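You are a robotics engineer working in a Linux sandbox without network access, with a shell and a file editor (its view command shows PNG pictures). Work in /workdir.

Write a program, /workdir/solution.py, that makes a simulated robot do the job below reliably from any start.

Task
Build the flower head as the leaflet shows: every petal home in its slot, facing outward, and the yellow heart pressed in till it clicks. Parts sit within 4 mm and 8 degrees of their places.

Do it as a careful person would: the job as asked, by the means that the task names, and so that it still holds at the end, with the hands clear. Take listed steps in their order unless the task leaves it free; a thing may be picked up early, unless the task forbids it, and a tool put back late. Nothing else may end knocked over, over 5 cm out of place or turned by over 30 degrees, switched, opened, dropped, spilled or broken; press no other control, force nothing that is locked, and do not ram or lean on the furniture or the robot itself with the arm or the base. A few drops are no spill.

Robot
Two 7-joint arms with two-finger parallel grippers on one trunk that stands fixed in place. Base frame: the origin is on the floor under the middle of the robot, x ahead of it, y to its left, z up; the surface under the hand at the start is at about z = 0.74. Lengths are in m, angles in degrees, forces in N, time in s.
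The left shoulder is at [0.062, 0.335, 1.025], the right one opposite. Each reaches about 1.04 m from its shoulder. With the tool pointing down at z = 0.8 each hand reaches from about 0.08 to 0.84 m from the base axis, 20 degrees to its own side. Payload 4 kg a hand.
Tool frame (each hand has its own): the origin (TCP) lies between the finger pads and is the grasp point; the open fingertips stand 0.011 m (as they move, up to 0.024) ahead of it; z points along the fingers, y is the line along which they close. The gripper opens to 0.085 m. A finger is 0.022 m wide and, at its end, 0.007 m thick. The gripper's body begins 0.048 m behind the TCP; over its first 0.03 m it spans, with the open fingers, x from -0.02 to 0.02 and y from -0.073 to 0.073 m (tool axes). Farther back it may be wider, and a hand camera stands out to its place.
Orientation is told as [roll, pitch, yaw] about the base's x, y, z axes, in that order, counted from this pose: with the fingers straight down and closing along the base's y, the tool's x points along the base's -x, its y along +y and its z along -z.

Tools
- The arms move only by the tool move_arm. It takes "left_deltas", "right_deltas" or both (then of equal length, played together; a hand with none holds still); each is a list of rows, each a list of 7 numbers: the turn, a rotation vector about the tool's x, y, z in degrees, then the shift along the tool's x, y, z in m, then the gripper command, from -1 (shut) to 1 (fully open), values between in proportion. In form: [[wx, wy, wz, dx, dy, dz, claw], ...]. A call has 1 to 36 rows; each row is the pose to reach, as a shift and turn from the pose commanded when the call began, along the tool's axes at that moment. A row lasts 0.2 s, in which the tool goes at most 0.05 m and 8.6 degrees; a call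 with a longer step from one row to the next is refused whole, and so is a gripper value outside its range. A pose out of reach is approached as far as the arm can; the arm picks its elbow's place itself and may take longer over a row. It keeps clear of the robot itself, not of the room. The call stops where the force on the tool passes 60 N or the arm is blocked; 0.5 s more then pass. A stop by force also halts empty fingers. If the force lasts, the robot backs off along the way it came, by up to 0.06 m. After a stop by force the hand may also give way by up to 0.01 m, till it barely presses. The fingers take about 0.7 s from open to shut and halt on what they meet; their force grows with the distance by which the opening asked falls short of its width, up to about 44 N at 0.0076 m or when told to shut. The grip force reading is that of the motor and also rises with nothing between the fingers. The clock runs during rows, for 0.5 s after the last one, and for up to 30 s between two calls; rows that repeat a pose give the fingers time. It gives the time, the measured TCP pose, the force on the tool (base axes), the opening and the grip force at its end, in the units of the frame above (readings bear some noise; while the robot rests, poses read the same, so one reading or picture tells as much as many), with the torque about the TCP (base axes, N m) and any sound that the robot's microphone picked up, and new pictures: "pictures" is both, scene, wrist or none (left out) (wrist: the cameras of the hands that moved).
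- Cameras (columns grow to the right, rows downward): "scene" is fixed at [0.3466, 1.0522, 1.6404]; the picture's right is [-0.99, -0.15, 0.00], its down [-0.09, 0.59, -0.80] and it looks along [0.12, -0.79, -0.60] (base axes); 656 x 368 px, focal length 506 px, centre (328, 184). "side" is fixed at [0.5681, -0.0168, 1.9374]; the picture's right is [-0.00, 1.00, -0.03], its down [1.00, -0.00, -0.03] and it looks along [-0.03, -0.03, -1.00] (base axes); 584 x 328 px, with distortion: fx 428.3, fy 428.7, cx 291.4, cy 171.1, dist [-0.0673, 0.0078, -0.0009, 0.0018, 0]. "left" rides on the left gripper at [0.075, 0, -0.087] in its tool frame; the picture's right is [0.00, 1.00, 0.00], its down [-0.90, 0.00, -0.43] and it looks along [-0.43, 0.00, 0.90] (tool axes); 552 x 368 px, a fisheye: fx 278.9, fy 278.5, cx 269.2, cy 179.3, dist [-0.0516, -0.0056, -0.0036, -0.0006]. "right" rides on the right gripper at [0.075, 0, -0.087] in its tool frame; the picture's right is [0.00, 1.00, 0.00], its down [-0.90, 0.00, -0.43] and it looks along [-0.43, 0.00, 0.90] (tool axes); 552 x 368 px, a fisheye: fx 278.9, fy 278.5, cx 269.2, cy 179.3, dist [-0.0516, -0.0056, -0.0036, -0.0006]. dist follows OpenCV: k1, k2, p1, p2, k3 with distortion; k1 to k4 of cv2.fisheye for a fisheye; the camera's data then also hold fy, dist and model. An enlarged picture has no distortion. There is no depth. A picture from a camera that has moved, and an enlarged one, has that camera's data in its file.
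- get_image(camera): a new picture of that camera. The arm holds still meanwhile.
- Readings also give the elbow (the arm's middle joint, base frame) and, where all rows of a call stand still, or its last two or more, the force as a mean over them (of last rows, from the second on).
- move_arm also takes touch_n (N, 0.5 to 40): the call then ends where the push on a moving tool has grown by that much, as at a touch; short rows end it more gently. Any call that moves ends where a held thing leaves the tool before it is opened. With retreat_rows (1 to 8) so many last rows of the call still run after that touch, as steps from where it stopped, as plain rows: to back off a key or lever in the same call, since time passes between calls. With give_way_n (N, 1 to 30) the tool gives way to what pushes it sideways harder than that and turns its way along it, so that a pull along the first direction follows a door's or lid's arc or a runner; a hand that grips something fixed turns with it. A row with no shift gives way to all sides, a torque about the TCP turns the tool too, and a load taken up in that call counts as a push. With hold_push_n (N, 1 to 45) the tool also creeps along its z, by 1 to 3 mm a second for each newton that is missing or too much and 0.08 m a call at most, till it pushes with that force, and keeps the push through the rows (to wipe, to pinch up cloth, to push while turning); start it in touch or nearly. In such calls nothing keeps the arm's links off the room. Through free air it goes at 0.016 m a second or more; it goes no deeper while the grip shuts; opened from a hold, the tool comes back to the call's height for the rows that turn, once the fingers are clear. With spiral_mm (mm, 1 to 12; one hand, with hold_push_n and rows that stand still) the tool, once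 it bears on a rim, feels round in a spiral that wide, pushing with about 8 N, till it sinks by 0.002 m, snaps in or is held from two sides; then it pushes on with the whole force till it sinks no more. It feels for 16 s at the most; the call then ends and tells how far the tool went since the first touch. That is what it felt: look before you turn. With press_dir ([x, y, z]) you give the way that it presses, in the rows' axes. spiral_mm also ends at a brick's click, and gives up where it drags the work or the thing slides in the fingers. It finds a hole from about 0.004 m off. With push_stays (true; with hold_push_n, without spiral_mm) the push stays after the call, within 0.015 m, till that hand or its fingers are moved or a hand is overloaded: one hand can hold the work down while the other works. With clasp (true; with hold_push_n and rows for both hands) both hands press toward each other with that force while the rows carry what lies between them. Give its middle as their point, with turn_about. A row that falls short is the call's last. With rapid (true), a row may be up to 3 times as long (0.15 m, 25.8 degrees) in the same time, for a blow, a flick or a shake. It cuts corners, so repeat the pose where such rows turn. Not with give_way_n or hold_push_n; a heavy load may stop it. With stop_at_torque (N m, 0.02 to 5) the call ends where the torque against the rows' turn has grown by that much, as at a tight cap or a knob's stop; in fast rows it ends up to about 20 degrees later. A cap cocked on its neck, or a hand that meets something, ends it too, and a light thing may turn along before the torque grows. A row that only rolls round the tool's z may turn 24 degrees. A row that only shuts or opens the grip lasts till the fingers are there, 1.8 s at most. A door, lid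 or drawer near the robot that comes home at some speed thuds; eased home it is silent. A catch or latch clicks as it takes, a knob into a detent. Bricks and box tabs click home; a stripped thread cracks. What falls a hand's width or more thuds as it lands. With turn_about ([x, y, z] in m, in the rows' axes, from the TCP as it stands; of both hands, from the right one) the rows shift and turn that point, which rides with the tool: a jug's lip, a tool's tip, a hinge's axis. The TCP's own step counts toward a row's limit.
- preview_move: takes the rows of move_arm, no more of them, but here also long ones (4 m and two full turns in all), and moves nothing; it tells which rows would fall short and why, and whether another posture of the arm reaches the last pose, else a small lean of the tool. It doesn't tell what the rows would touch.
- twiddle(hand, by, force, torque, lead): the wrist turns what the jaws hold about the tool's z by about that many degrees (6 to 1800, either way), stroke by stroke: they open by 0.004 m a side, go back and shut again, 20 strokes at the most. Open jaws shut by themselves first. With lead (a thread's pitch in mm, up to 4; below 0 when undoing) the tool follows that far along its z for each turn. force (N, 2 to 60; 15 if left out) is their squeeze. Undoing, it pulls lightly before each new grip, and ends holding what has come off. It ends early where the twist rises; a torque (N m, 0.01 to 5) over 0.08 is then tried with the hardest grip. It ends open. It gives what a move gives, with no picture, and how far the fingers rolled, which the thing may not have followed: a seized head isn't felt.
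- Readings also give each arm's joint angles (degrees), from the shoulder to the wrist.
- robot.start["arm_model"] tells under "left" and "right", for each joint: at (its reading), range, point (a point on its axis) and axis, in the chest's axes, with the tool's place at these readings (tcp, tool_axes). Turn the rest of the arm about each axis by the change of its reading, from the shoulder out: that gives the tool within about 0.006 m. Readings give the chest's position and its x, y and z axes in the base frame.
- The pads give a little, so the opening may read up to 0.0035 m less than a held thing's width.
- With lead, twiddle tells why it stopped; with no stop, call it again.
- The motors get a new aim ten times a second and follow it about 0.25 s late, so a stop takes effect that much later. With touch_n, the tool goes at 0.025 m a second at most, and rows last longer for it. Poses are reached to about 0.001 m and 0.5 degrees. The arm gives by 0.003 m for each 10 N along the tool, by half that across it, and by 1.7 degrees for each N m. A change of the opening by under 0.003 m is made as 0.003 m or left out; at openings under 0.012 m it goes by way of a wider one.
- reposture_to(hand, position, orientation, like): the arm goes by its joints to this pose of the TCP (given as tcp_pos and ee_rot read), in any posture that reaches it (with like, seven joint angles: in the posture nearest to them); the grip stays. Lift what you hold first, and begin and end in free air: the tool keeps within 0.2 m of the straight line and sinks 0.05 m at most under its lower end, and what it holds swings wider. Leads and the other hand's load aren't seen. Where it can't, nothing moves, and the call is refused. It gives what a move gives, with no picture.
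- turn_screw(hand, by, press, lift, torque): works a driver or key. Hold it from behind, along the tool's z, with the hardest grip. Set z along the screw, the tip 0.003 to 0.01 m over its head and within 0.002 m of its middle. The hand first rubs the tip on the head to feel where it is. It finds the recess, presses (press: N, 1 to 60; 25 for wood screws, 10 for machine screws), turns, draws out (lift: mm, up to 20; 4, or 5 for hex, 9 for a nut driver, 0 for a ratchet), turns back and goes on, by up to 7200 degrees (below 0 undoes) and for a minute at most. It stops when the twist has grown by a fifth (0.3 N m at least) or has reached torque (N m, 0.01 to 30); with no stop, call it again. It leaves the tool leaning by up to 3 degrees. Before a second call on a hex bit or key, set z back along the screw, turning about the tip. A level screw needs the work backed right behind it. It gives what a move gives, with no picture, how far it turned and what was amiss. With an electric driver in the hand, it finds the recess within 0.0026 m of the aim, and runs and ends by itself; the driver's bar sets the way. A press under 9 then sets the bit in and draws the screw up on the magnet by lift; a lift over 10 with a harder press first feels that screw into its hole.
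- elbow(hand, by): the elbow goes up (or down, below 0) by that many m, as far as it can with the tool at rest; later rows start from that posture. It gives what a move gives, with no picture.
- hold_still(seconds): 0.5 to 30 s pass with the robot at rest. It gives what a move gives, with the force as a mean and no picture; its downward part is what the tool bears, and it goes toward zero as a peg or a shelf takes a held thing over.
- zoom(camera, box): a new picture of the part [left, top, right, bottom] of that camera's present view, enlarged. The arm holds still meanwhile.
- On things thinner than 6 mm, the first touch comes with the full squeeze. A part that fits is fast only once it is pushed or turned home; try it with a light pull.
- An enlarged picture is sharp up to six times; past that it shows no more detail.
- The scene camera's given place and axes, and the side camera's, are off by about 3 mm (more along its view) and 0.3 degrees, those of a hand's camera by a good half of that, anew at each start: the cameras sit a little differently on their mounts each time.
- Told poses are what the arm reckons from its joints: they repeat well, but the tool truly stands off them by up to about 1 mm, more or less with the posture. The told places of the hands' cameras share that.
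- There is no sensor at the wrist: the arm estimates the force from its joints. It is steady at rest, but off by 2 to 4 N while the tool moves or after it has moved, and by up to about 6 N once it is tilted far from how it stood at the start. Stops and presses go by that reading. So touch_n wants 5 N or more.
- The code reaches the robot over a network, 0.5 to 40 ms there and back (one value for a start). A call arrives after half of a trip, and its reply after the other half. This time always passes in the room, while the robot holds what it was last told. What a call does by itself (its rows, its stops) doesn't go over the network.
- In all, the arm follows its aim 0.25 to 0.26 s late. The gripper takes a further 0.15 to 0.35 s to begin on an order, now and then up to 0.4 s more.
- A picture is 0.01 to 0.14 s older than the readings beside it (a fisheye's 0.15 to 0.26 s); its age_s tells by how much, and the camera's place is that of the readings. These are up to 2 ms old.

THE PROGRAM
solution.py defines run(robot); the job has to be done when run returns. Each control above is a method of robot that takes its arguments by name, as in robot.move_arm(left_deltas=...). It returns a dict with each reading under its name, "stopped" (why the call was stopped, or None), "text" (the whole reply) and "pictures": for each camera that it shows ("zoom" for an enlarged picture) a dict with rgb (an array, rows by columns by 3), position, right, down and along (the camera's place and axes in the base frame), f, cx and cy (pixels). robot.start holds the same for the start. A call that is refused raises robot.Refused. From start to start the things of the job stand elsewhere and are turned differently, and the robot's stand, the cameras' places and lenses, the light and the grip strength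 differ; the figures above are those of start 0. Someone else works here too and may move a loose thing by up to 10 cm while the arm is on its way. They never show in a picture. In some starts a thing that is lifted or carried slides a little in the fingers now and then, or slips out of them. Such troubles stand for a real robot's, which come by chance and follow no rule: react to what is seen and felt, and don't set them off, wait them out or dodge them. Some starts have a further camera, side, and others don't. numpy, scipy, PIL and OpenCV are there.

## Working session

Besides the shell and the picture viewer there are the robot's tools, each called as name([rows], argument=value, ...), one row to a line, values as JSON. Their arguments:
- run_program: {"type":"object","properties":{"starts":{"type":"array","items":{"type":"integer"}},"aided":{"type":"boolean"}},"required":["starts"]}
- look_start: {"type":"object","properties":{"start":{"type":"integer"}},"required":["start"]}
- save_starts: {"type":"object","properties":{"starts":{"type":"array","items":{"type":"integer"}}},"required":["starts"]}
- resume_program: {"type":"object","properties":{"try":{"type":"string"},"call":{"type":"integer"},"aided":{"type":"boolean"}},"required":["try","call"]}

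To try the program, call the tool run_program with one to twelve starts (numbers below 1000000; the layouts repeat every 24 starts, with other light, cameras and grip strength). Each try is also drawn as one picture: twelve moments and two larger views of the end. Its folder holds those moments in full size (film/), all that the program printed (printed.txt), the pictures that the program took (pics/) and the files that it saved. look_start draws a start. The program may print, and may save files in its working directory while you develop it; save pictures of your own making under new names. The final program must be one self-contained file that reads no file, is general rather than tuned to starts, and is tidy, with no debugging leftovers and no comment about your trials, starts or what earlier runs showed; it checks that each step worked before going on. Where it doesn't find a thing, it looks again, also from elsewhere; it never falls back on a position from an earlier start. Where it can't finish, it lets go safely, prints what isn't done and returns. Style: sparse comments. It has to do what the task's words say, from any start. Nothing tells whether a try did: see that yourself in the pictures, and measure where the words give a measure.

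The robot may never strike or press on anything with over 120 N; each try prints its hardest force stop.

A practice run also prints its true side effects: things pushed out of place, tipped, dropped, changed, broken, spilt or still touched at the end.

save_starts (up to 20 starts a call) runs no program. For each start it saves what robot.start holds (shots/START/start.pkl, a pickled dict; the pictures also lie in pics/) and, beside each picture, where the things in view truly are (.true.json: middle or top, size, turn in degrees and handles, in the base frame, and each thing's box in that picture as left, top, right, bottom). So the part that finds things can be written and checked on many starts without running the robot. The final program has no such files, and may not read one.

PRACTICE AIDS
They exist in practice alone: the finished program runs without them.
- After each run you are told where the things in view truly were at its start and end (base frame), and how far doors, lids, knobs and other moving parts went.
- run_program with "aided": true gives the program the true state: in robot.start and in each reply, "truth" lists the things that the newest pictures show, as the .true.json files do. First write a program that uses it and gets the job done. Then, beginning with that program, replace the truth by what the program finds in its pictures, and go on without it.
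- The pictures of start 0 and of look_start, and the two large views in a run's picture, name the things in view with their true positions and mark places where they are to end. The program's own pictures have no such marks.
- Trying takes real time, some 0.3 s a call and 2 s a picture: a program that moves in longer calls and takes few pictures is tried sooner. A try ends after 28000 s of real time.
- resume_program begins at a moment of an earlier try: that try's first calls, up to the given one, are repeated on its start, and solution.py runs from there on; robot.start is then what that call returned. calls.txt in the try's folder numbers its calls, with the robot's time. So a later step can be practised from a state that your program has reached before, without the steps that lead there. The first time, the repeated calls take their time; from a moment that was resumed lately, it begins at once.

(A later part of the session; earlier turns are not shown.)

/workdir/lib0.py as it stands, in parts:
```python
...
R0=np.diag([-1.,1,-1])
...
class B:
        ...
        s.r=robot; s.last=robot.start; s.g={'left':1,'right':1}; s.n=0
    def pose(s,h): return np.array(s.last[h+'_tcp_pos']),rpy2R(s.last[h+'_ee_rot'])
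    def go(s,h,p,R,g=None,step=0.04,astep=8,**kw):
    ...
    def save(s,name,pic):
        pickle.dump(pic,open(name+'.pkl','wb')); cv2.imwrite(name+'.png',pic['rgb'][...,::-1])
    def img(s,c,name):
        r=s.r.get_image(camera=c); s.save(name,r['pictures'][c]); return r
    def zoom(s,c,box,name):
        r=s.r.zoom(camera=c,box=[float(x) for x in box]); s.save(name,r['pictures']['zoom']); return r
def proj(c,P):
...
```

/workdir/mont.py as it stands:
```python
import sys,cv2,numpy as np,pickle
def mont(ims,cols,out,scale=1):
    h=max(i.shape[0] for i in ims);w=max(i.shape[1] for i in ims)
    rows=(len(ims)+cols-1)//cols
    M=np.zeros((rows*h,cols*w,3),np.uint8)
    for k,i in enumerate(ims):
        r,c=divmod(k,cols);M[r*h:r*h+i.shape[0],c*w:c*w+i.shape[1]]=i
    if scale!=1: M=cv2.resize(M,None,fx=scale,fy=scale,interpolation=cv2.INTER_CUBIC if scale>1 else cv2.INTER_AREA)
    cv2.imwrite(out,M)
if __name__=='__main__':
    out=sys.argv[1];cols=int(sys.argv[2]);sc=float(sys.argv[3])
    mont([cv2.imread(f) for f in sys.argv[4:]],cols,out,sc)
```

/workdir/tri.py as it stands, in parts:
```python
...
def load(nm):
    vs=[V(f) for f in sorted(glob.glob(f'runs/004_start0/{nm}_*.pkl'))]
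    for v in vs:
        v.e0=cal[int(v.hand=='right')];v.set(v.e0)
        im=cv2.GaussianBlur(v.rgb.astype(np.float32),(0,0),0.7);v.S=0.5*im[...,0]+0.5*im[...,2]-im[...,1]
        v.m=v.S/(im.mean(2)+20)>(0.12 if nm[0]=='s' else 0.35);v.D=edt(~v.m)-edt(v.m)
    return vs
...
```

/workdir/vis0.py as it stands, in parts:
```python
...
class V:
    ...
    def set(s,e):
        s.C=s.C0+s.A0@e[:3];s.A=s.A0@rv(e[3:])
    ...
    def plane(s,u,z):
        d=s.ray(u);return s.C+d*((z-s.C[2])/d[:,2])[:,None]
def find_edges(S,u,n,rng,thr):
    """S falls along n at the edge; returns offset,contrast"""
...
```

View /workdir/v/fit_sm.png

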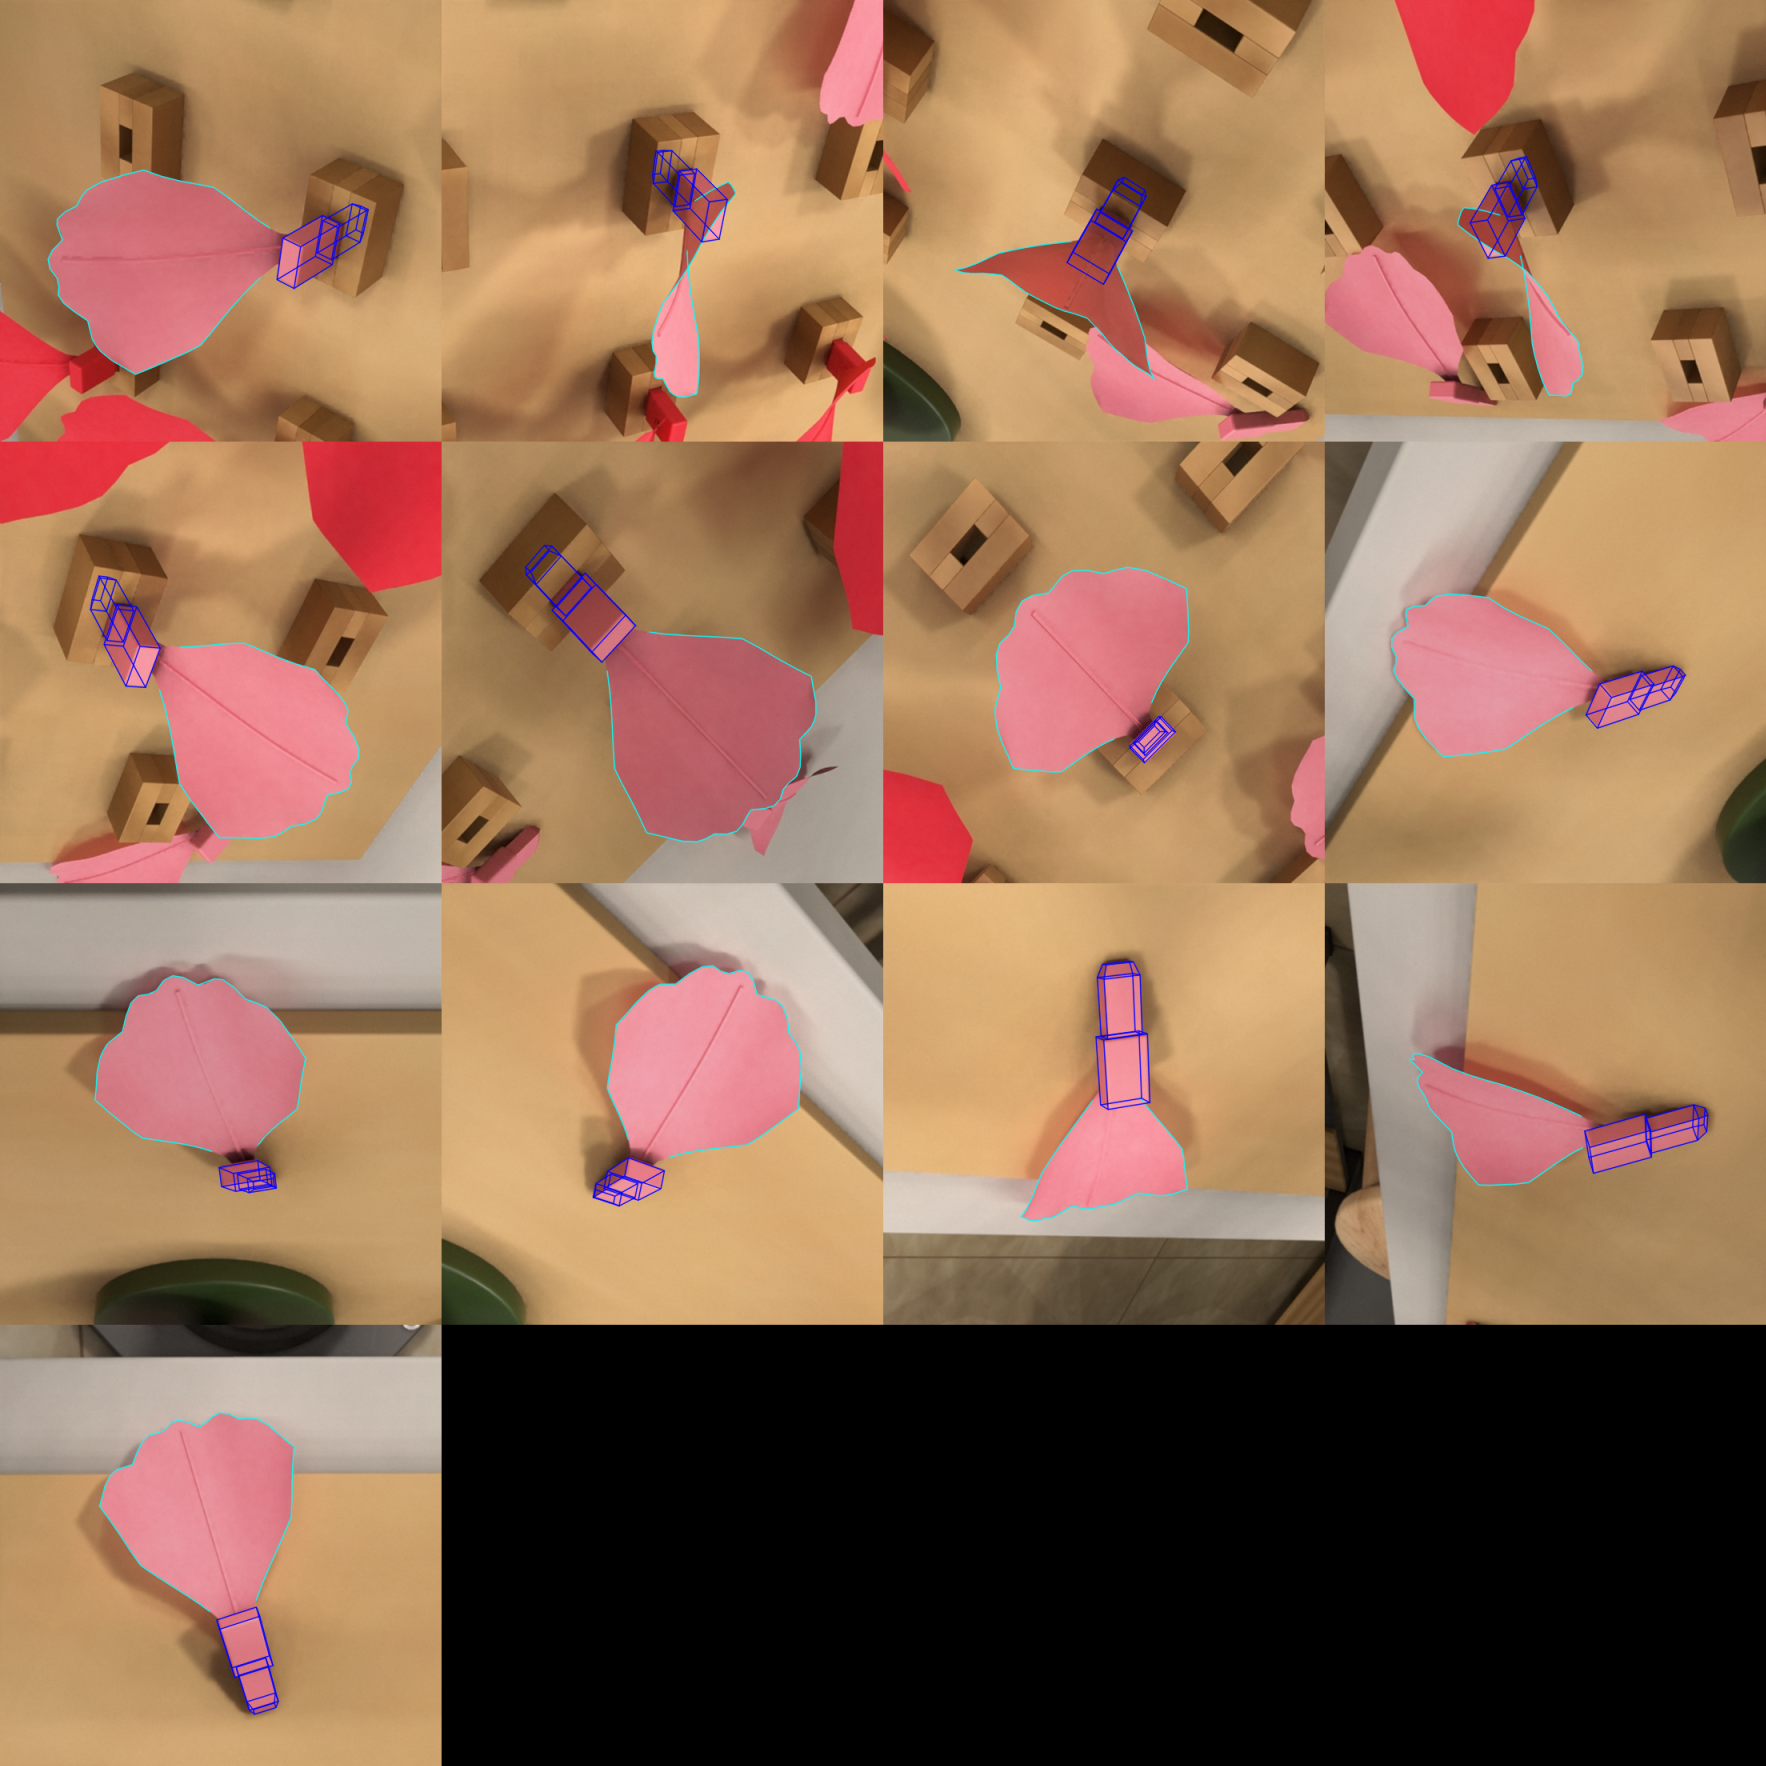

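```bash
cd /workdir; cat > fitheart.py <<'E'
from tri import *
from mont import mont
vs=load('heart')
for v in vs:
    im=cv2.GaussianBlur(v.rgb.astype(np.float32),(0,0),0.7);v.G=im[...,1]-im[...,0];v.Y=0.55*im[...,1]-im[...,2]
def pts(x,v,lab):
    p=x[:3]/1000;a=np.array([np.cos(x[3]/100)*np.cos(x[4]/100),np.sin(x[3]/100)*np.cos(x[4]/100),np.sin(x[4]/100)])
    rp,lp,rn,ln,rh,rh2,rt,lt=x[5:13]/1000
    e=v.C-p;e-=a*(e@a);d=np.linalg.norm(e);e/=d;s=np.cross(a,e);X=[];N=[];K=[]
    for k,(r0,z0,r1,z1) in enumerate([(rp,-lp+lt+.001,rp,-.003),(rn,.001,rn,ln-.006),(rh,ln+.001,rh2,ln+.012),(rt,-lp+.0003,rp,-lp+lt-.0003)]):
        for t in np.linspace(0,1,12):
            r=r0+(r1-r0)*t
            for sg in(-1,1):
                n=sg*s*np.sqrt(1-(r/d)**2)+e*r/d;X.append(p+a*(z0+(z1-z0)*t)+r*n);N.append(n);K.append(k==2)
    for k,(r,z) in enumerate([(rt,-lp),(rn,0),(rh,ln)]):
        for th in np.linspace(0,2*np.pi,60,endpoint=False):
            n=np.cos(th)*e+np.sin(th)*s;X.append(p+a*z+r*n);N.append(n);K.append(2+(k==2))
    return np.array(X),np.array(N),np.array(K),a,p
x=np.r_[548,118,758,-22/57.3*100,20/57.3*100,5,14,7.5,24,16,17,4,2.]
v=[v for v in vs if v.name=='heart_top'][0]
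g=np.argwhere(v.G>25)[:,::-1];y=np.argwhere((v.Y>40))[:,::-1];Pg=v.plane(g.mean(0),.76)[0];Py=v.plane(y.mean(0),.768)[0];print(Pg,Py)
d=Py-Pg;d/=np.linalg.norm(d);x[:3]=(Pg-d*.005)*1000;x[3]=np.arctan2(d[1],d[0])*100
x=np.r_[x,np.zeros(6*len(vs))];x0=x.copy()
for it,rng in enumerate([30,25,20,15,10,8,6,4,3,2,2]):
    M=[]
    for j,v in enumerate(vs):
        v.set(v.e0+x[13+6*j:19+6*j]/1000);X,N,K,a,p=pts(x,v,0);u=v.proj(X)
        T=np.where((K<2)[:,None],a,np.cross(a,N));t=v.proj(X+T*1e-4)-u;n=np.c_[t[:,1],-t[:,0]];n/=np.linalg.norm(n,axis=1)[:,None]
        e=v.C-X;sil=(K<2)|((e@-a)*(e*N).sum(1)<0)
        n*=np.sign(((v.proj(X+N*1e-4-(K>=2)[:,None]*a*1e-4)-u)*n).sum(1))[:,None]
        o1,k1=find_edges(v.G,u,n,rng,5);o2,k2=find_edges(v.Y,u,n,rng,5);yl=(K==1)|(K==3);o=np.where(yl,o2,o1);ok=np.where(yl,k2,k1)&sil
        M.append((ok,(u+o[:,None]*n)[ok],n[ok]))
    def res(x):
        out=[]
        for j,(v,(ok,e,n)) in enumerate(zip(vs,M)):
            v.set(v.e0+x[13+6*j:19+6*j]/1000);out.append(((v.proj(pts(x,v,0)[0][ok])-e)*n).sum(1))
        return np.concatenate(out+[x[13:]/np.tile([.4]*3+[1.]*3,len(vs))*(.7 if it>3 else 10),(x[5:13]-x0[5:13])*(.3 if it>2 else 10)])
    x=least_squares(res,x,loss='cauchy',f_scale=max(.7,rng/4),max_nfev=5).x
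print(x[:13],np.median(np.abs(res(x))),x[3:5]*.573)
ims=[]
for v in vs:
    im=v.rgb[...,::-1].copy();X,N,K,a,p=pts(x,v,0)
    for u in v.proj(X): cv2.circle(im,tuple(np.round(u).astype(int).tolist()),1,(255,0,0),-1)
    s=np.cross(a,v.C-p);s/=np.linalg.norm(s);e=np.cross(s,a)
    for z in (44,48,52):
        cv2.polylines(im,[v.proj(p+a*z/1000+0.019*(np.outer(np.cos(np.arange(40)/6.3),s)+np.outer(np.sin(np.arange(40)/6.3),e))).astype(np.int32)],True,(0,0,255))
    ims.append(im)
mont(ims,3,'v/a.png',0.8)
E
export OMP_NUM_THREADS=1; time python3 fitheart.py
cat > solution.py <<'E'
import sys; sys.path.insert(0,'/workdir')
from lib0 import *
def T(p,ypr): return np.array(p),Rot.from_euler('ZYX',ypr,degrees=True).as_matrix()
def grasp(P,R,alpha,xo,tip):
    Rt=R@Rot.from_euler('y',-alpha,degrees=True).as_matrix()@R0
    return P+R@[0,0,tip]+Rt@[xo,0,-0.0235],Rt
def claw(w): return w/0.085*2-1
def run(robot):
    b=B(robot)
    def show(n,h='left'):
        L=b.last;print(n,L['time_s'],L[h+'_tcp_pos'],L[h+'_ee_rot'],L[h+'_ft_force'],L[h+'_grip_width'],L[h+'_gripper_force'],L['stopped'],[l for l in L['text'].split('\n') if not l.startswith(('left','right','chest','time'))])
    def shot(h,name,box):
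        r=robot.zoom(camera=h,box=box);pic=r['pictures']['zoom'];pic['tcp']=b.pose(h);pic['hand']=h;pic['both']={k:v for k,v in b.last.items() if k not in('pictures','text')};b.save(name,pic)
    def side(name,t,az=270,tilt=80,size=0.2):
        b.view('right',t,az,tilt,0.3,name,size,zmin=0.86)
    b.repo('right',[0.3,-0.55,1.05],R0)
    P,R=T([0.44078,0.36909,0.7651],[-89.6,2.6,0])
    p,Rt=grasp(P,R,0,0.004,0.008)
    b.repo('left',p+[0,0,0.15],Rt)
    b.go('left',p+[0,0,0.06],Rt,g=1);b.last=robot.hold_still(seconds=.5);show('pre');b.img('left','pre');shot('left','pre_z',[120,20,420,320])
    b.go('left',p+[0,0,0.06],Rt,g=claw(0.03));show('pre2')
    b.go('left',p,Rt,step=0.02);show('at')
    b.go('left',p,Rt,g=-1);show('closed')
    b.go('left',p+[0,0,0.15],Rt);show('lifted');b.img('left','held');shot('left','held_z',[140,60,400,320])
    hub=np.array([0.5742,-0.0501,0.824]);a=np.pi+5*2*np.pi/7
    S,Rs=T(hub+0.058*np.array([np.cos(a),np.sin(a),0]),[np.degrees(a),0,0])
    p,Rt=grasp(S,Rs,0,0.004,0.008)
    b.repo('left',p+[0,0,0.12],Rt)
    side('g_side',p+[0,0,0.15],size=0.26);side('g_side2',p+[0,0,0.15],az=200,size=0.26)
    b.go('right',b.pose('right')[0]+[0,-.05,.05],b.pose('right')[1])
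    b.go('left',p+[0,0,0.022],Rt);b.last=robot.hold_still(seconds=.5);show('over');b.img('left','over');shot('left','over_z',[100,0,440,340])
    b.go('left',p,Rt,step=0.004,touch_n=8);show('in');print(p)
    b.go('left',p-[0,0,.004],Rt,step=0.002,touch_n=15);show('in2');shot('left','in_z',[100,0,440,340])
    p,Rt=b.pose('left')
    b.go('left',p,Rt,g=claw(0.022));show('open')
    b.go('left',p+[0,0,.06],Rt);show('up');b.go('left',p+[0,0,.06],Rt,g=1);shot('left','done_z',[100,0,440,340])
    b.go('left',p+[0,0,.12],Rt);side('g_open',p+[0,0,0.15],az=270,size=0.26)
E
```

```text
[0.554 0.119 0.76 ] [0.583 0.105 0.768]
[550.174 120.239 762.484 -41.065  16.375   4.895  13.763   7.859  21.92   17.883  19.188   4.269   2.001] 0.19166367221730668 [-23.53    9.383]
real	0m18.042s
user	0m17.767s
sys	0m0.140s
```

View /workdir/v/a.png

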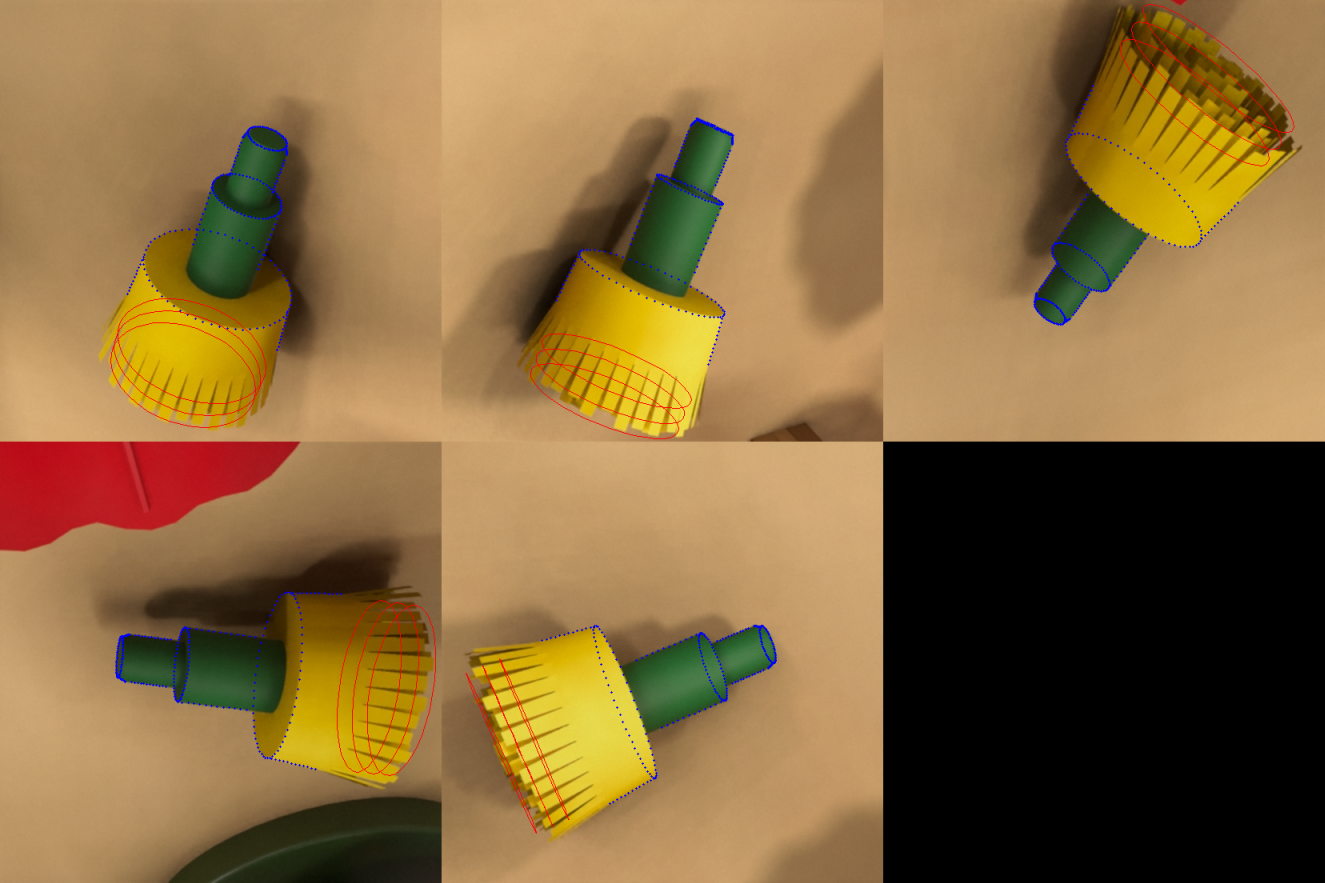

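run_program(starts=[0])

```text
start 0: the program ran to its end; ended at 80 s after 38 calls; force stops 0; side effects: none; picture: runs/005_start0/film.png
truly, at the start (base frame, m): flower hub middle [0.575, -0.05, 0.792], turned -90.0 degrees; large flower petal middle [0.441, 0.33, 0.774], turned -90.0 degrees; large flower petal middle [0.554, 0.33, 0.774], turned -90.0 degrees; large flower petal middle [0.723, 0.351, 0.749], turned -87.0 degrees; large flower petal middle [0.441, 0.236, 0.774], turned -90.0 degrees; large flower petal middle [0.554, 0.236, 0.774], turned -90.0 degrees; large flower petal middle [0.667, 0.236, 0.774], turned -90.0 degrees; large flower petal middle [0.668, 0.142, 0.774], turned -90.0 degrees; medium flower petal middle [0.58, -0.261, 0.783], turned -90.0 degrees; medium flower petal middle [0.58, -0.35, 0.783], turned -90.0 degrees; medium flower petal middle [0.58, -0.439, 0.783], turned -90.0 degrees; medium flower petal middle [0.68, -0.261, 0.783], turned -90.0 degrees; medium flower petal middle [0.68, -0.35, 0.783], turned -90.0 degrees; medium flower petal middle [0.68, -0.439, 0.783], turned -90.0 degrees; small flower petal middle [0.404, -0.045, 0.749], turned -163.0 degrees; small flower petal middle [0.493, -0.343, 0.79], turned -90.0 degrees
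truly, at the end (base frame, m): flower hub middle [0.575, -0.05, 0.792], turned -90.0 degrees; large flower petal middle [0.596, 0.044, 0.833], turned 77.0 degrees; large flower petal middle [0.554, 0.33, 0.774], turned -90.0 degrees; large flower petal middle [0.723, 0.351, 0.749], turned -87.0 degrees; large flower petal middle [0.441, 0.236, 0.774], turned -90.0 degrees; large flower petal middle [0.554, 0.236, 0.774], turned -90.0 degrees; large flower petal middle [0.667, 0.236, 0.774], turned -90.0 degrees; large flower petal middle [0.667, 0.142, 0.774], turned -90.0 degrees; medium flower petal middle [0.58, -0.261, 0.783], turned -90.0 degrees; medium flower petal middle [0.58, -0.35, 0.783], turned -90.0 degrees; medium flower petal middle [0.58, -0.439, 0.783], turned -90.0 degrees; medium flower petal middle [0.68, -0.261, 0.783], turned -90.0 degrees; medium flower petal middle [0.68, -0.35, 0.783], turned -90.0 degrees; medium flower petal middle [0.68, -0.439, 0.783], turned -90.0 degrees; small flower petal middle [0.404, -0.045, 0.749], turned -163.0 degrees; small flower petal middle [0.493, -0.343, 0.79], turned -90.0 degrees
repo [  28.   20.   93.  103.  -21.   79. -111.] 2.1746254782981973 [33.0, 19.1, 98.7, 104.4, -19.4, 79.1, -110.1] [ 0.   0.  -0.3] 13.2 None
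repo [ 26.  20.  40. 107. -12.  58. -72.] 1.4592536454635665 [27.4, 18.7, 41.5, 108.2, -11.7, 57.4, -71.4] [-0.2  0.1  0.2] 24.6 None
pre 26.7 [0.4407, 0.3718, 0.8564] [-0.3, 2.6, -89.4] [-1.5, 1.6, -1.7] 0.0851 0.1 None []
pre2 28.3 [0.4406, 0.3717, 0.8565] [0.2, 2.7, -89.3] [-1.4, 2.5, -0.9] 0.0296 0.0 None []
at 29.5 [0.4404, 0.3716, 0.7973] [-0.4, 2.7, -89.9] [-2.7, -0.5, -0.1] 0.0296 0.1 None []
closed 30.7 [0.4411, 0.3729, 0.7972] [0.2, 2.9, -89.8] [-2.8, 1.8, -0.8] 0.0129 43.9 None []
lifted 32.0 [0.4407, 0.3714, 0.9462] [0.2, 2.3, -89.4] [-1.0, 0.1, -1.8] 0.0129 43.6 None []
repo [32. 47.  0. 48.  0. 85. 71.] 0.7133197764757717 [30.9, 46.9, -2.1, 48.4, 1.4, 84.8, 70.3] [-0.2 -0.4 -0.5] 40.0 None
repo [-18.  35.   0.  91. -68.  91. -21.] 0.4935 [-17.8, 35.2, 0.5, 90.8, -68.5, 91.1, -20.6] [-0.   0.2  0.3] 45.2 None
g_side [-17.8, 35.2, 0.5, 90.8, -68.5, 91.1, -20.6] [-0.1  0.1  0.1]
repo [ 84.  20.   0. 139. 102.  72.  93.] 4.400645240173843 [82.2, 20.0, -2.4, 138.5, 102.2, 72.8, 93.2] [-0.6  0.3 -0.3] 56.3 None
g_side2 [81.7, 19.1, -2.3, 138.7, 102.8, 71.7, 93.8] [ 0.6 -0.5  0.7]
over 61.1 [0.5865, 0.0032, 0.8774] [-0.1, -0.2, 77.3] [-0.4, 0.7, -0.9] 0.0129 44.3 None []
in 63.0 [0.5855, 0.0015, 0.8558] [-0.2, 0.0, 76.8] [-0.5, -1.1, 0.8] 0.0129 43.8 None []
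[0.58621613 0.00254611 0.8555    ]
in2 64.1 [0.5859, 0.0017, 0.8557] [0.2, 0.4, 77.2] [-2.6, -1.6, 5.5] 0.0129 43.8 None []
open 66.1 [0.5859, 0.0017, 0.8557] [0.2, 0.3, 77.2] [-1.1, 1.1, -0.8] 0.0215 0.0 None []
up 67.0 [0.587, 0.0036, 0.9112] [0.2, 0.3, 77.2] [-1.8, -1.0, -0.6] 0.0215 0.1 None []
repo [-18.  35.   0.  91. -68.  91. -21.] 0.841773260366659 [-18.4, 35.4, -0.2, 90.4, -68.0, 91.0, -20.9] [ 0.6 -0.3 -0.2] 78.5 None
g_open [-18.3, 35.3, -0.3, 90.6, -68.0, 90.9, -20.9] [-0.5  0.1  0.2]
```

```bash
cd /workdir/runs/005_start0; python3 ../../mont.py ../../v/a.png 3 0.9 pre_z.png held_z.png over_z.png in_z.png done_z.png held.png g_side.png g_side2.png g_open.png
```

```text
(no output)
```

View /workdir/v/a.png

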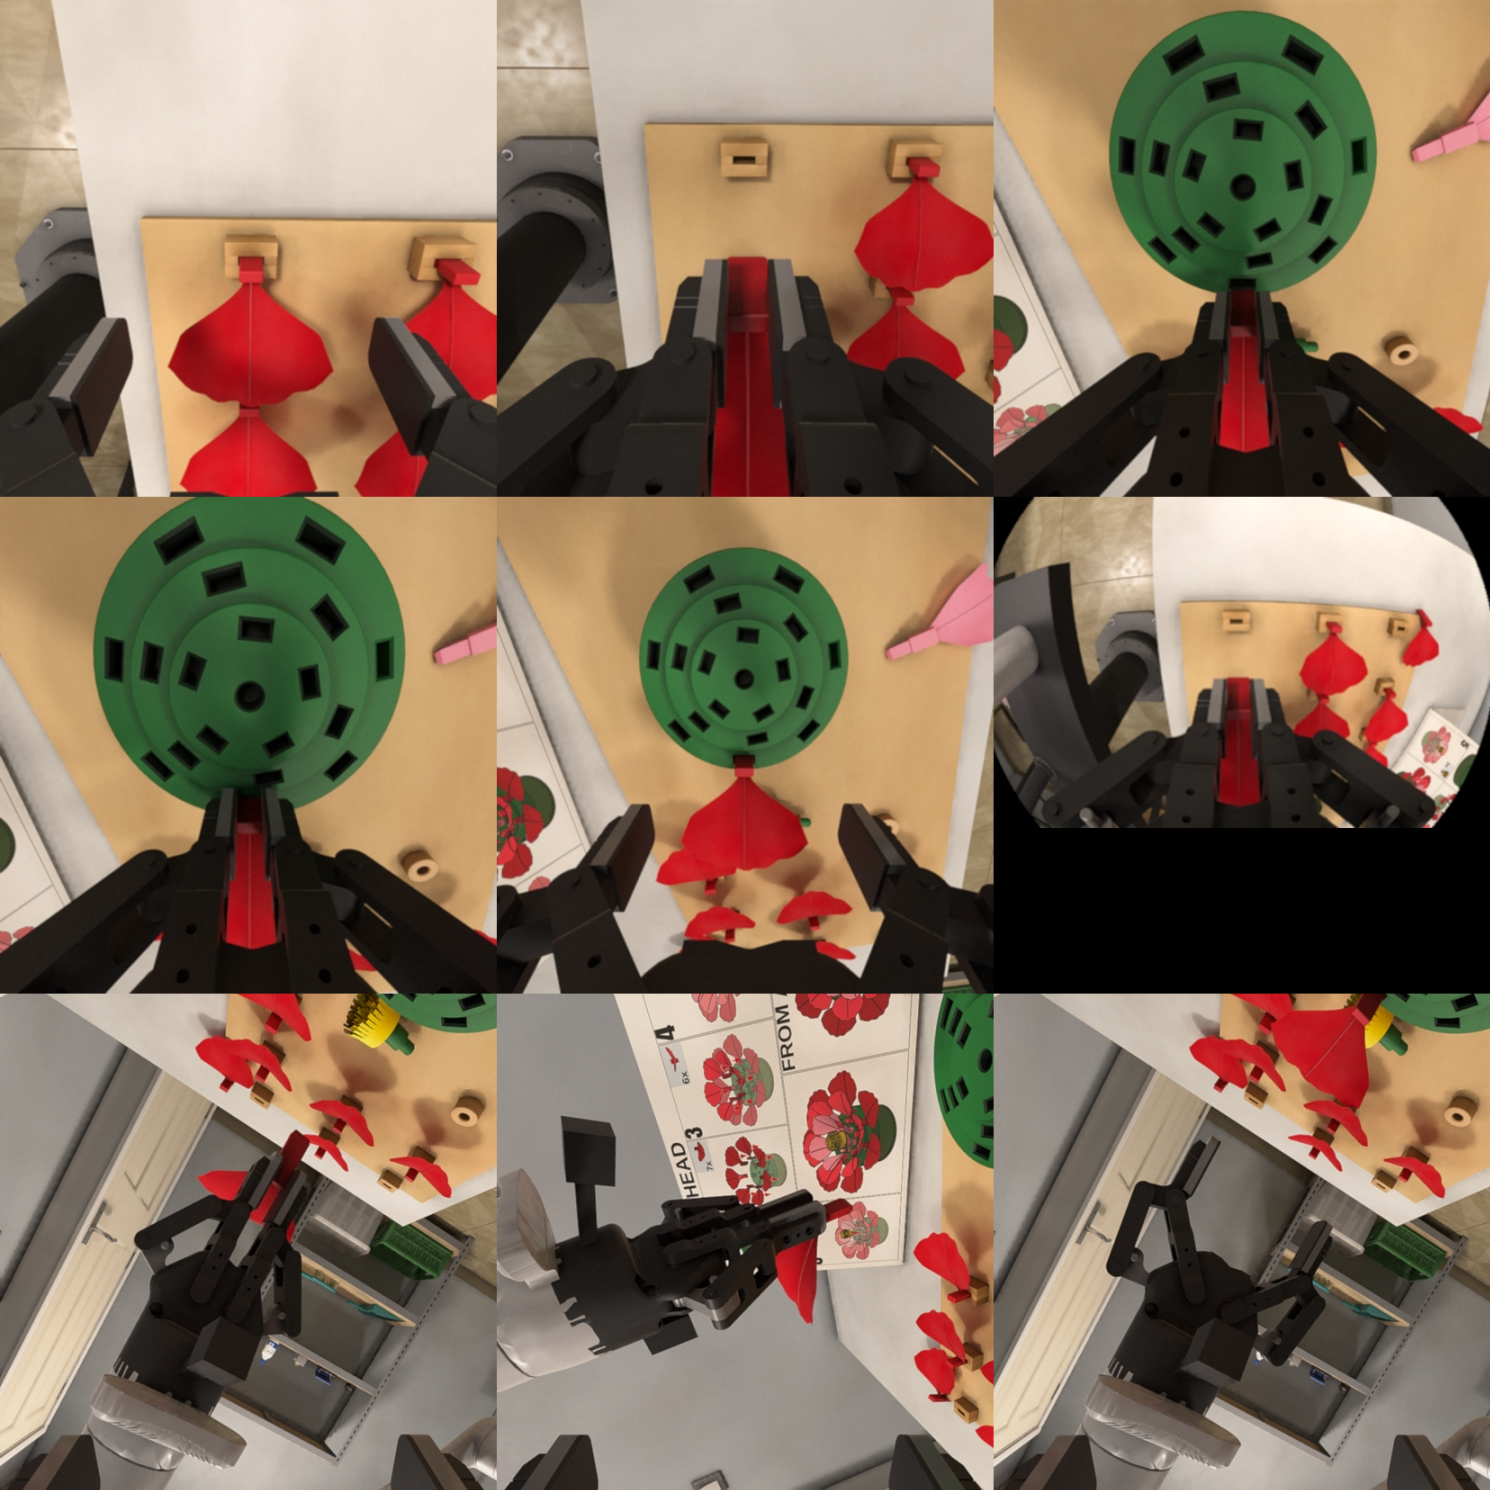

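```bash
cd /workdir; cat > grip0.py <<'E'
from vis0 import *
from lib0 import rpy2R
from mont import mont
cal=np.load('cal0.npy')
def boxes(w):
    """(centre, half, angle about x) in mm"""
    s=(w/2+7.5-13.2)/57.5;c=np.sqrt(1-s*s);yj=w/2+7.5;zj=-77.5+57.5*c;tip=zj+44.5
    d=np.radians(40.1)-np.arcsin(s);k=np.array([30.6+31.5*np.cos(d)+3.7*np.sin(d),-83.5+31.5*np.sin(d)-3.7*np.cos(d)])
    bars=[((w/2+3.75,tip),(w/2+3.75,tip-38),3.75,11),((w/2+7,tip-19),(w/2+7,zj-6),6.5,8),((yj,zj+5),(13.2,-77.5),6,19.5),((yj,zj-1),(yj+23,zj-7),7,13.5),((yj+18,zj-2),k,6,13.5),(k+[5,0],(30.6,-83.5),7,13)]
    out=[]
    for sg in(1,-1):
        for a,b,r,hx in bars:
            a=np.array(a)*[sg,1];b=np.array(b)*[sg,1];e=(b-a)/np.linalg.norm(b-a)
            out.append((np.r_[0,(a+b)/2],np.array([hx,r,np.linalg.norm(b-a)/2]),np.array([[1,0,0],[0,e[1],e[0]],[0,-e[0],e[1]]])))
    I=np.eye(3);C=np.array([[0.9032,0,-0.4293],[0,1,0],[0.4293,0,0.9032]])
    out+=[(np.array([0,0,-80.]),np.array([30,42,15.]),I),(np.array([0,0,-120.]),np.array([38,38,25.]),I),(np.array([75,0,-87.])-C[:,2]*15,np.array([16,16,15.]),C),(np.array([55,0,-112.]),np.array([20,8,5.]),I),(np.array([0,0,-200.]),np.array([46,46,55.]),I)]
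    return out
ims=[]
for n,w in(('g_side',13),('g_side2',13),('g_open',85)):
    v=V(f'runs/005_start0/{n}.pkl');v.set(cal[1])
    R=Rot.from_euler('z',np.degrees(np.pi+10*np.pi/7),degrees=True).as_matrix()@np.diag([-1.,1,-1]);p=np.array([0.5862,0.0025,0.9755 if w==13 else 0.9757])
    im=cv2.resize((255*(v.rgb[...,::-1]/255)**0.55).astype(np.uint8),None,fx=1.6,fy=1.6,interpolation=cv2.INTER_CUBIC)
    for c,h,A in boxes(w):
        S=np.array([[i,j,k] for i in(-1,1) for j in(-1,1) for k in(-1,1)]);u=(v.proj((c+(S*h)@A.T)/1000@R.T+p)+.5)*1.6-.5
        for i in range(8):
            for j in range(i):
                if (S[i]!=S[j]).sum()==1: cv2.line(im,tuple(map(int,u[i]*16)),tuple(map(int,u[j]*16)),(0,255,255),1,cv2.LINE_AA,4)
    ims.append(im)
mont(ims[:2],2,'v/a.png')
E
python3 grip0.py
```

```text
(no output)
```

View /workdir/v/a.png

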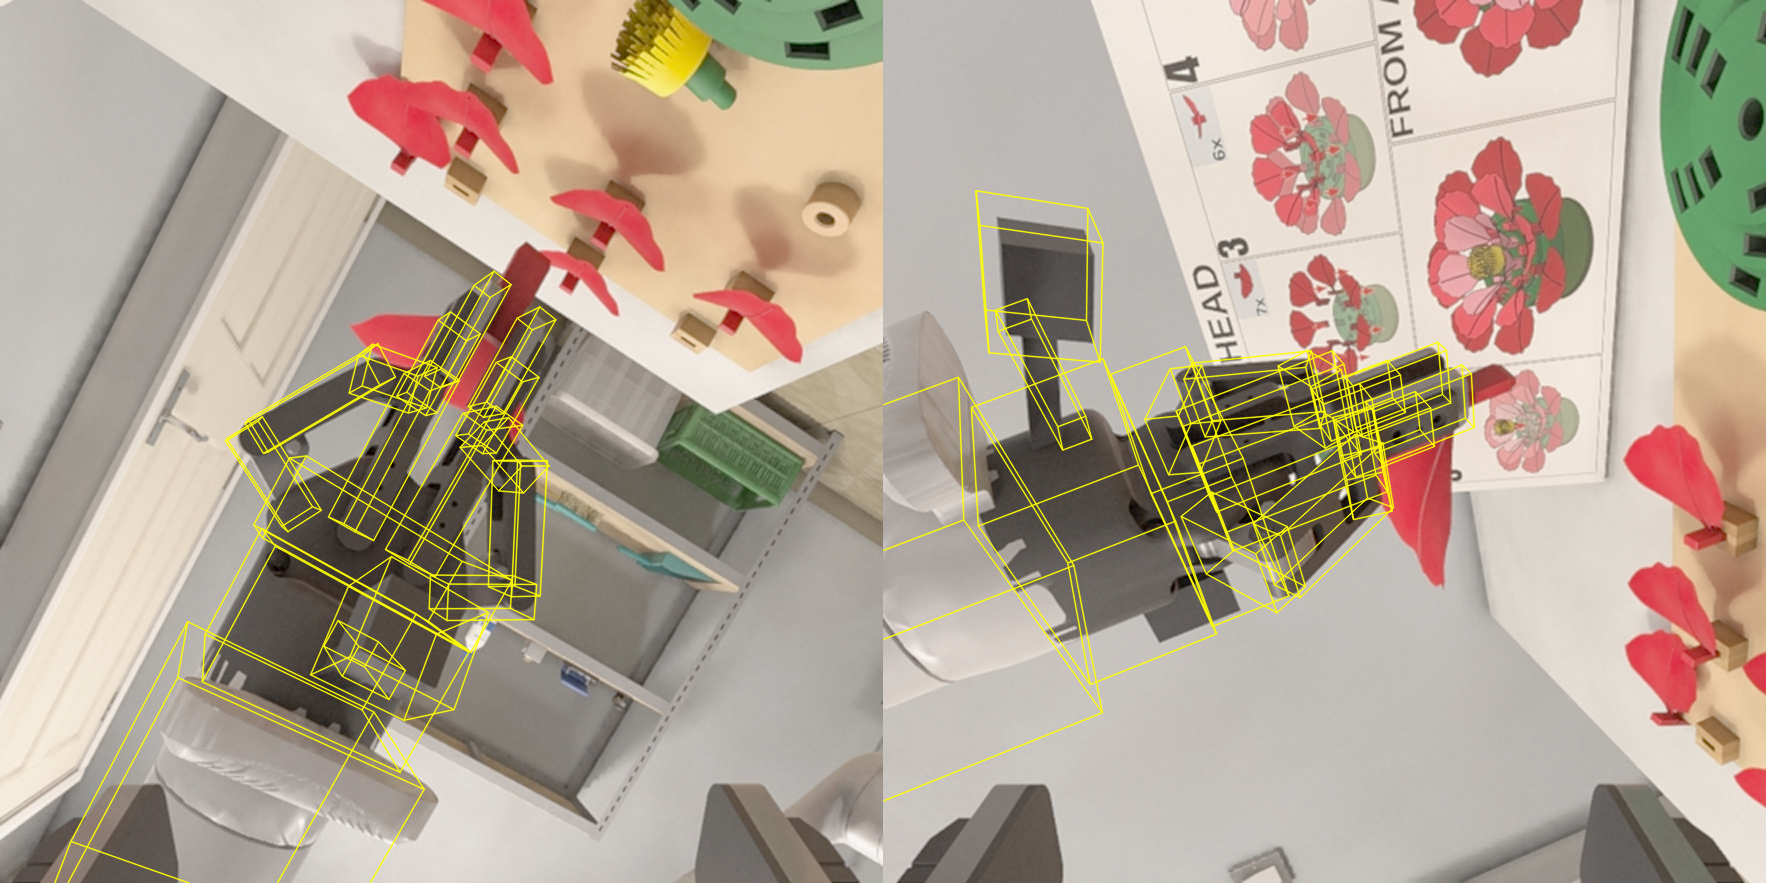

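```bash
cd /workdir; cat > solution.py <<'E'
import sys; sys.path.insert(0,'/workdir')
from lib0 import *
def T(p,ypr): return np.array(p),Rot.from_euler('ZYX',ypr,degrees=True).as_matrix()
def grasp(P,R,alpha,xo,tip):
    Rt=R@Rot.from_euler('y',-alpha,degrees=True).as_matrix()@R0
    return P+R@[0,0,tip]+Rt@[xo,0,-0.0235],Rt
def claw(w): return w/0.085*2-1
def run(robot):
    b=B(robot);cmd={}
    def show(n,h='left'):
        L=b.last;p,R=b.pose(h);e=np.round((p-cmd['p'])*1000,1);er=np.round(Rot.from_matrix(R@cmd['R'].T).as_rotvec(degrees=True),1)
        print(n,L['time_s'],p[2],e,er,L[h+'_ft_force'],L[h+'_grip_width'],L['stopped'],[l for l in L['text'].split('\n') if ':' not in l or not (l.split(':')[0] in L or 'joints allow' in l)])
    def go(n,p,R,g=None,step=.03,rep=0,**kw):
        if g is not None: b.g['left']=g
        p0,Ra=cmd['p'],cmd['R'];d=Ra.T@(np.array(p)-p0); w=Rot.from_matrix(Ra.T@R).as_rotvec(degrees=True)
        k=int(max(1,np.ceil(np.linalg.norm(d)/step),np.ceil(np.linalg.norm(w)/8)))
        rows=[[float(x) for x in [*(w*min(i,k)/k),*(d*min(i,k)/k),b.g['left']]] for i in range(1,k+1+rep)]
        b.last=robot.move_arm(left_deltas=rows,**kw);cmd.update(p=np.array(p),R=R);show(n)
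    def repo(p,R): b.repo('left',p,R);cmd.update(p=p,R=R);show('repo')
    b.repo('right',[0.3,-0.55,1.05],R0)
    for P,a in (([0.44078,0.36909,0.7651],5),([0.44078,0.2751,0.7651],1)):
        P,R=T(P,[-89.6,2.6,0])
        p,Rt=grasp(P,R,0,0.004,0.009)
        repo(p+[0,0,0.15],Rt)
        go('pre',p+[0,0,0.06],Rt,g=claw(0.03))
        b.last=robot.hold_still(seconds=1);show('hold')
        go('at',p,Rt,step=0.02)
        for i in range(3):
            e=p-b.pose('left')[0];go('corr',cmd['p']+e,Rt);print('  err',np.round((b.pose('left')[0]-p)*1000,1))
        go('closed',cmd['p'],Rt,g=-1)
        go('lifted',p+[0,0,0.15],Rt)
        hub=np.array([0.5742,-0.0501,0.824]);a=np.pi+a*2*np.pi/7
        S,Rs=T(hub+0.058*np.array([np.cos(a),np.sin(a),0]),[np.degrees(a),0,0])
        p,Rt=grasp(S,Rs,0,0.004,0.009)
        repo(p+[0,0,0.12],Rt)
        go('over',p+[0,0,0.024],Rt,rep=2)
        go('in',p,Rt,step=0.004,touch_n=8)
        go('in2',p-[0,0,.003],Rt,step=0.002,touch_n=15)
        b.last=robot.hold_still(seconds=1);show('hold')
        go('in3',p-[0,0,.008],Rt,step=0.002,touch_n=8)
        b.last=robot.hold_still(seconds=1);show('hold')
        go('open',cmd['p'],Rt,g=claw(.021))
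        b.last=robot.hold_still(seconds=1);show('hold')
        go('up',p+[0,0,.1],Rt)
    print(b.last.keys())
    print(robot.preview_move(left_deltas=[[0,0,170,0,0,0,1],[0,0,340,0,0,0,1]]))
E
```

```text
(no output)
```

run_program(starts=[0])

```text
start 0: the program ran to its end; ended at 91 s after 40 calls; force stops 0; side effects: none; picture: runs/006_start0/film.png
truly, at the start (base frame, m): flower hub middle [0.575, -0.05, 0.792], turned -90.0 degrees; large flower petal middle [0.441, 0.33, 0.774], turned -90.0 degrees; large flower petal middle [0.554, 0.33, 0.774], turned -90.0 degrees; large flower petal middle [0.723, 0.351, 0.749], turned -87.0 degrees; large flower petal middle [0.441, 0.236, 0.774], turned -90.0 degrees; large flower petal middle [0.554, 0.236, 0.774], turned -90.0 degrees; large flower petal middle [0.667, 0.236, 0.774], turned -90.0 degrees; large flower petal middle [0.668, 0.142, 0.774], turned -90.0 degrees; medium flower petal middle [0.58, -0.261, 0.783], turned -90.0 degrees; medium flower petal middle [0.58, -0.35, 0.783], turned -90.0 degrees; medium flower petal middle [0.58, -0.439, 0.783], turned -90.0 degrees; medium flower petal middle [0.68, -0.261, 0.783], turned -90.0 degrees; medium flower petal middle [0.68, -0.35, 0.783], turned -90.0 degrees; medium flower petal middle [0.68, -0.439, 0.783], turned -90.0 degrees; small flower petal middle [0.404, -0.045, 0.749], turned -163.0 degrees; small flower petal middle [0.493, -0.343, 0.79], turned -90.0 degrees
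truly, at the end (base frame, m): flower hub middle [0.575, -0.05, 0.792], turned -90.0 degrees; large flower petal middle [0.596, 0.044, 0.833], turned 77.0 degrees; large flower petal middle [0.554, 0.33, 0.774], turned -90.0 degrees; large flower petal middle [0.723, 0.351, 0.749], turned -87.0 degrees; large flower petal middle [0.514, -0.127, 0.833], turned -129.0 degrees; large flower petal middle [0.554, 0.236, 0.774], turned -90.0 degrees; large flower petal middle [0.667, 0.236, 0.774], turned -90.0 degrees; large flower petal middle [0.668, 0.142, 0.774], turned -90.0 degrees; medium flower petal middle [0.58, -0.261, 0.783], turned -90.0 degrees; medium flower petal middle [0.58, -0.35, 0.783], turned -90.0 degrees; medium flower petal middle [0.58, -0.439, 0.783], turned -90.0 degrees; medium flower petal middle [0.68, -0.261, 0.783], turned -90.0 degrees; medium flower petal middle [0.68, -0.35, 0.783], turned -90.0 degrees; medium flower petal middle [0.68, -0.439, 0.783], turned -90.0 degrees; small flower petal middle [0.404, -0.045, 0.749], turned -163.0 degrees; small flower petal middle [0.493, -0.343, 0.79], turned -90.0 degrees
8578 [0.1 0.3 0.1] [-0.1 -0.  -0.1] [-1.4, 0.6, 0.2] 0.0296 None []
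hold 67.4 0.8583 [-0.1  0.4  0.6] [-0.1 -0.1 -0.1] [-1.4, 0.8, 0.2] 0.0296 None []
at 68.5 0.7978 [-0.2  0.1  0.1] [-0.1 -0.  -0.1] [-1.5, -1.8, 0.3] 0.0296 None []
corr 69.2 0.7976 [-0.3  0.2 -0.1] [-0.1 -0.  -0.1] [-1.3, -1.9, 0.4] 0.0296 None []
  err [-0.2  0.1 -0.1]
corr 70.0 0.7976 [-0.5  0.2 -0.2] [-0.1 -0.  -0.1] [-1.2, -1.9, 0.5] 0.0296 None []
  err [-0.2  0.1 -0.1]
corr 70.7 0.7976 [ 0.2  0.  -0.4] [-0.1 -0.  -0.1] [-1.2, -1.0, 0.3] 0.0296 None []
  err [ 0.6 -0.2 -0.1]
closed 72.0 0.7983 [-0.   1.   0.3] [-0.  -0.  -0.1] [-1.6, 1.7, 0.3] 0.0129 None []
lifted 73.5 0.9484 [ 0.  -0.4  0.7] [-0.1 -0.  -0.1] [-0.3, 0.1, -1.9] 0.0129 None []
repo [ 41.  51.   0.  40.   0.  89. -93.] 0.3276495715368473 [40.8, 50.8, -1.3, 40.2, 1.0, 89.1, -92.9] [ 0.1 -0.5  0. ] 77.1 None
repo 77.1 0.9765 [ 0.1 -0.5  0. ] [ 0.   0.  -0.1] [-1.3, -0.1, -0.1] 0.0129 None []
over 78.9 0.8806 [ 0.1 -0.1  0.1] [ 0.   0.  -0.1] [-1.9, -0.3, -0.1] 0.0129 None []
in 80.8 0.8607 [-0.  -0.6  4.2] [-0.4  0.1 -0.1] [-3.0, -0.9, 6.5] 0.0129 None []
in2 81.7 0.8603 [ 0.1 -0.5  6.8] [-0.5  0.2 -0.1] [-3.9, 0.1, 10.5] 0.0129 None []
hold 83.2 0.8603 [ 0.1 -0.5  6.8] [-0.5  0.2 -0.1] [-3.9, -0.1, 10.5] 0.0129 None []
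in3 84.4 0.8602 [ 0.2 -0.5 11.7] [-0.5  0.2 -0.1] [-5.7, 2.0, 17.3] 0.0129 None []
hold 85.9 0.8602 [ 0.3 -0.6 11.7] [-0.6  0.1 -0.1] [-6.1, 1.9, 17.9] 0.0129 None []
open 87.6 0.8603 [ 0.4 -0.4 11.8] [-0.7  0.1 -0.1] [-1.9, 0.1, 0.4] 0.0207 None []
hold 89.2 0.8604 [ 0.4 -0.4 11.9] [-0.7  0.1 -0.1] [-1.9, 0.4, 0.4] 0.0207 None []
up 90.5 0.9568 [-0.1  0.4  0.3] [-0.2  0.3 -0. ] [1.3, 0.1, 0.6] 0.0207 None []
dict_keys(['stopped', 'text', 'time_s', 'left_tcp_pos', 'left_ee_rot', 'left_ft_force', 'left_torque', 'left_grip_width', 'left_gripper_force', 'left_joint angles', 'left_elbow', 'right_tcp_pos', 'right_ee_rot', 'right_ft_force', 'right_torque', 'right_grip_width', 'right_gripper_force', 'right_joint angles', 'right_elbow', "left joints allow a turn about the tool's z of", 'chest position', 'chest axes', 'pictures'])
{'stopped': None, 'text': 'left hand would fall short: row 2 (row 2: joint 7 at its end (1 is at the shoulder); short by 0.002 m and 45.0 degrees; another posture of the arm reaches the last pose)', 'left hand would fall short': 'row 2 (row 2: joint 7 at its end (1 is at the shoulder); short by 0.002 m and 45.0 degrees; another posture of the arm reaches the last pose)', 'pictures': {}}
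```

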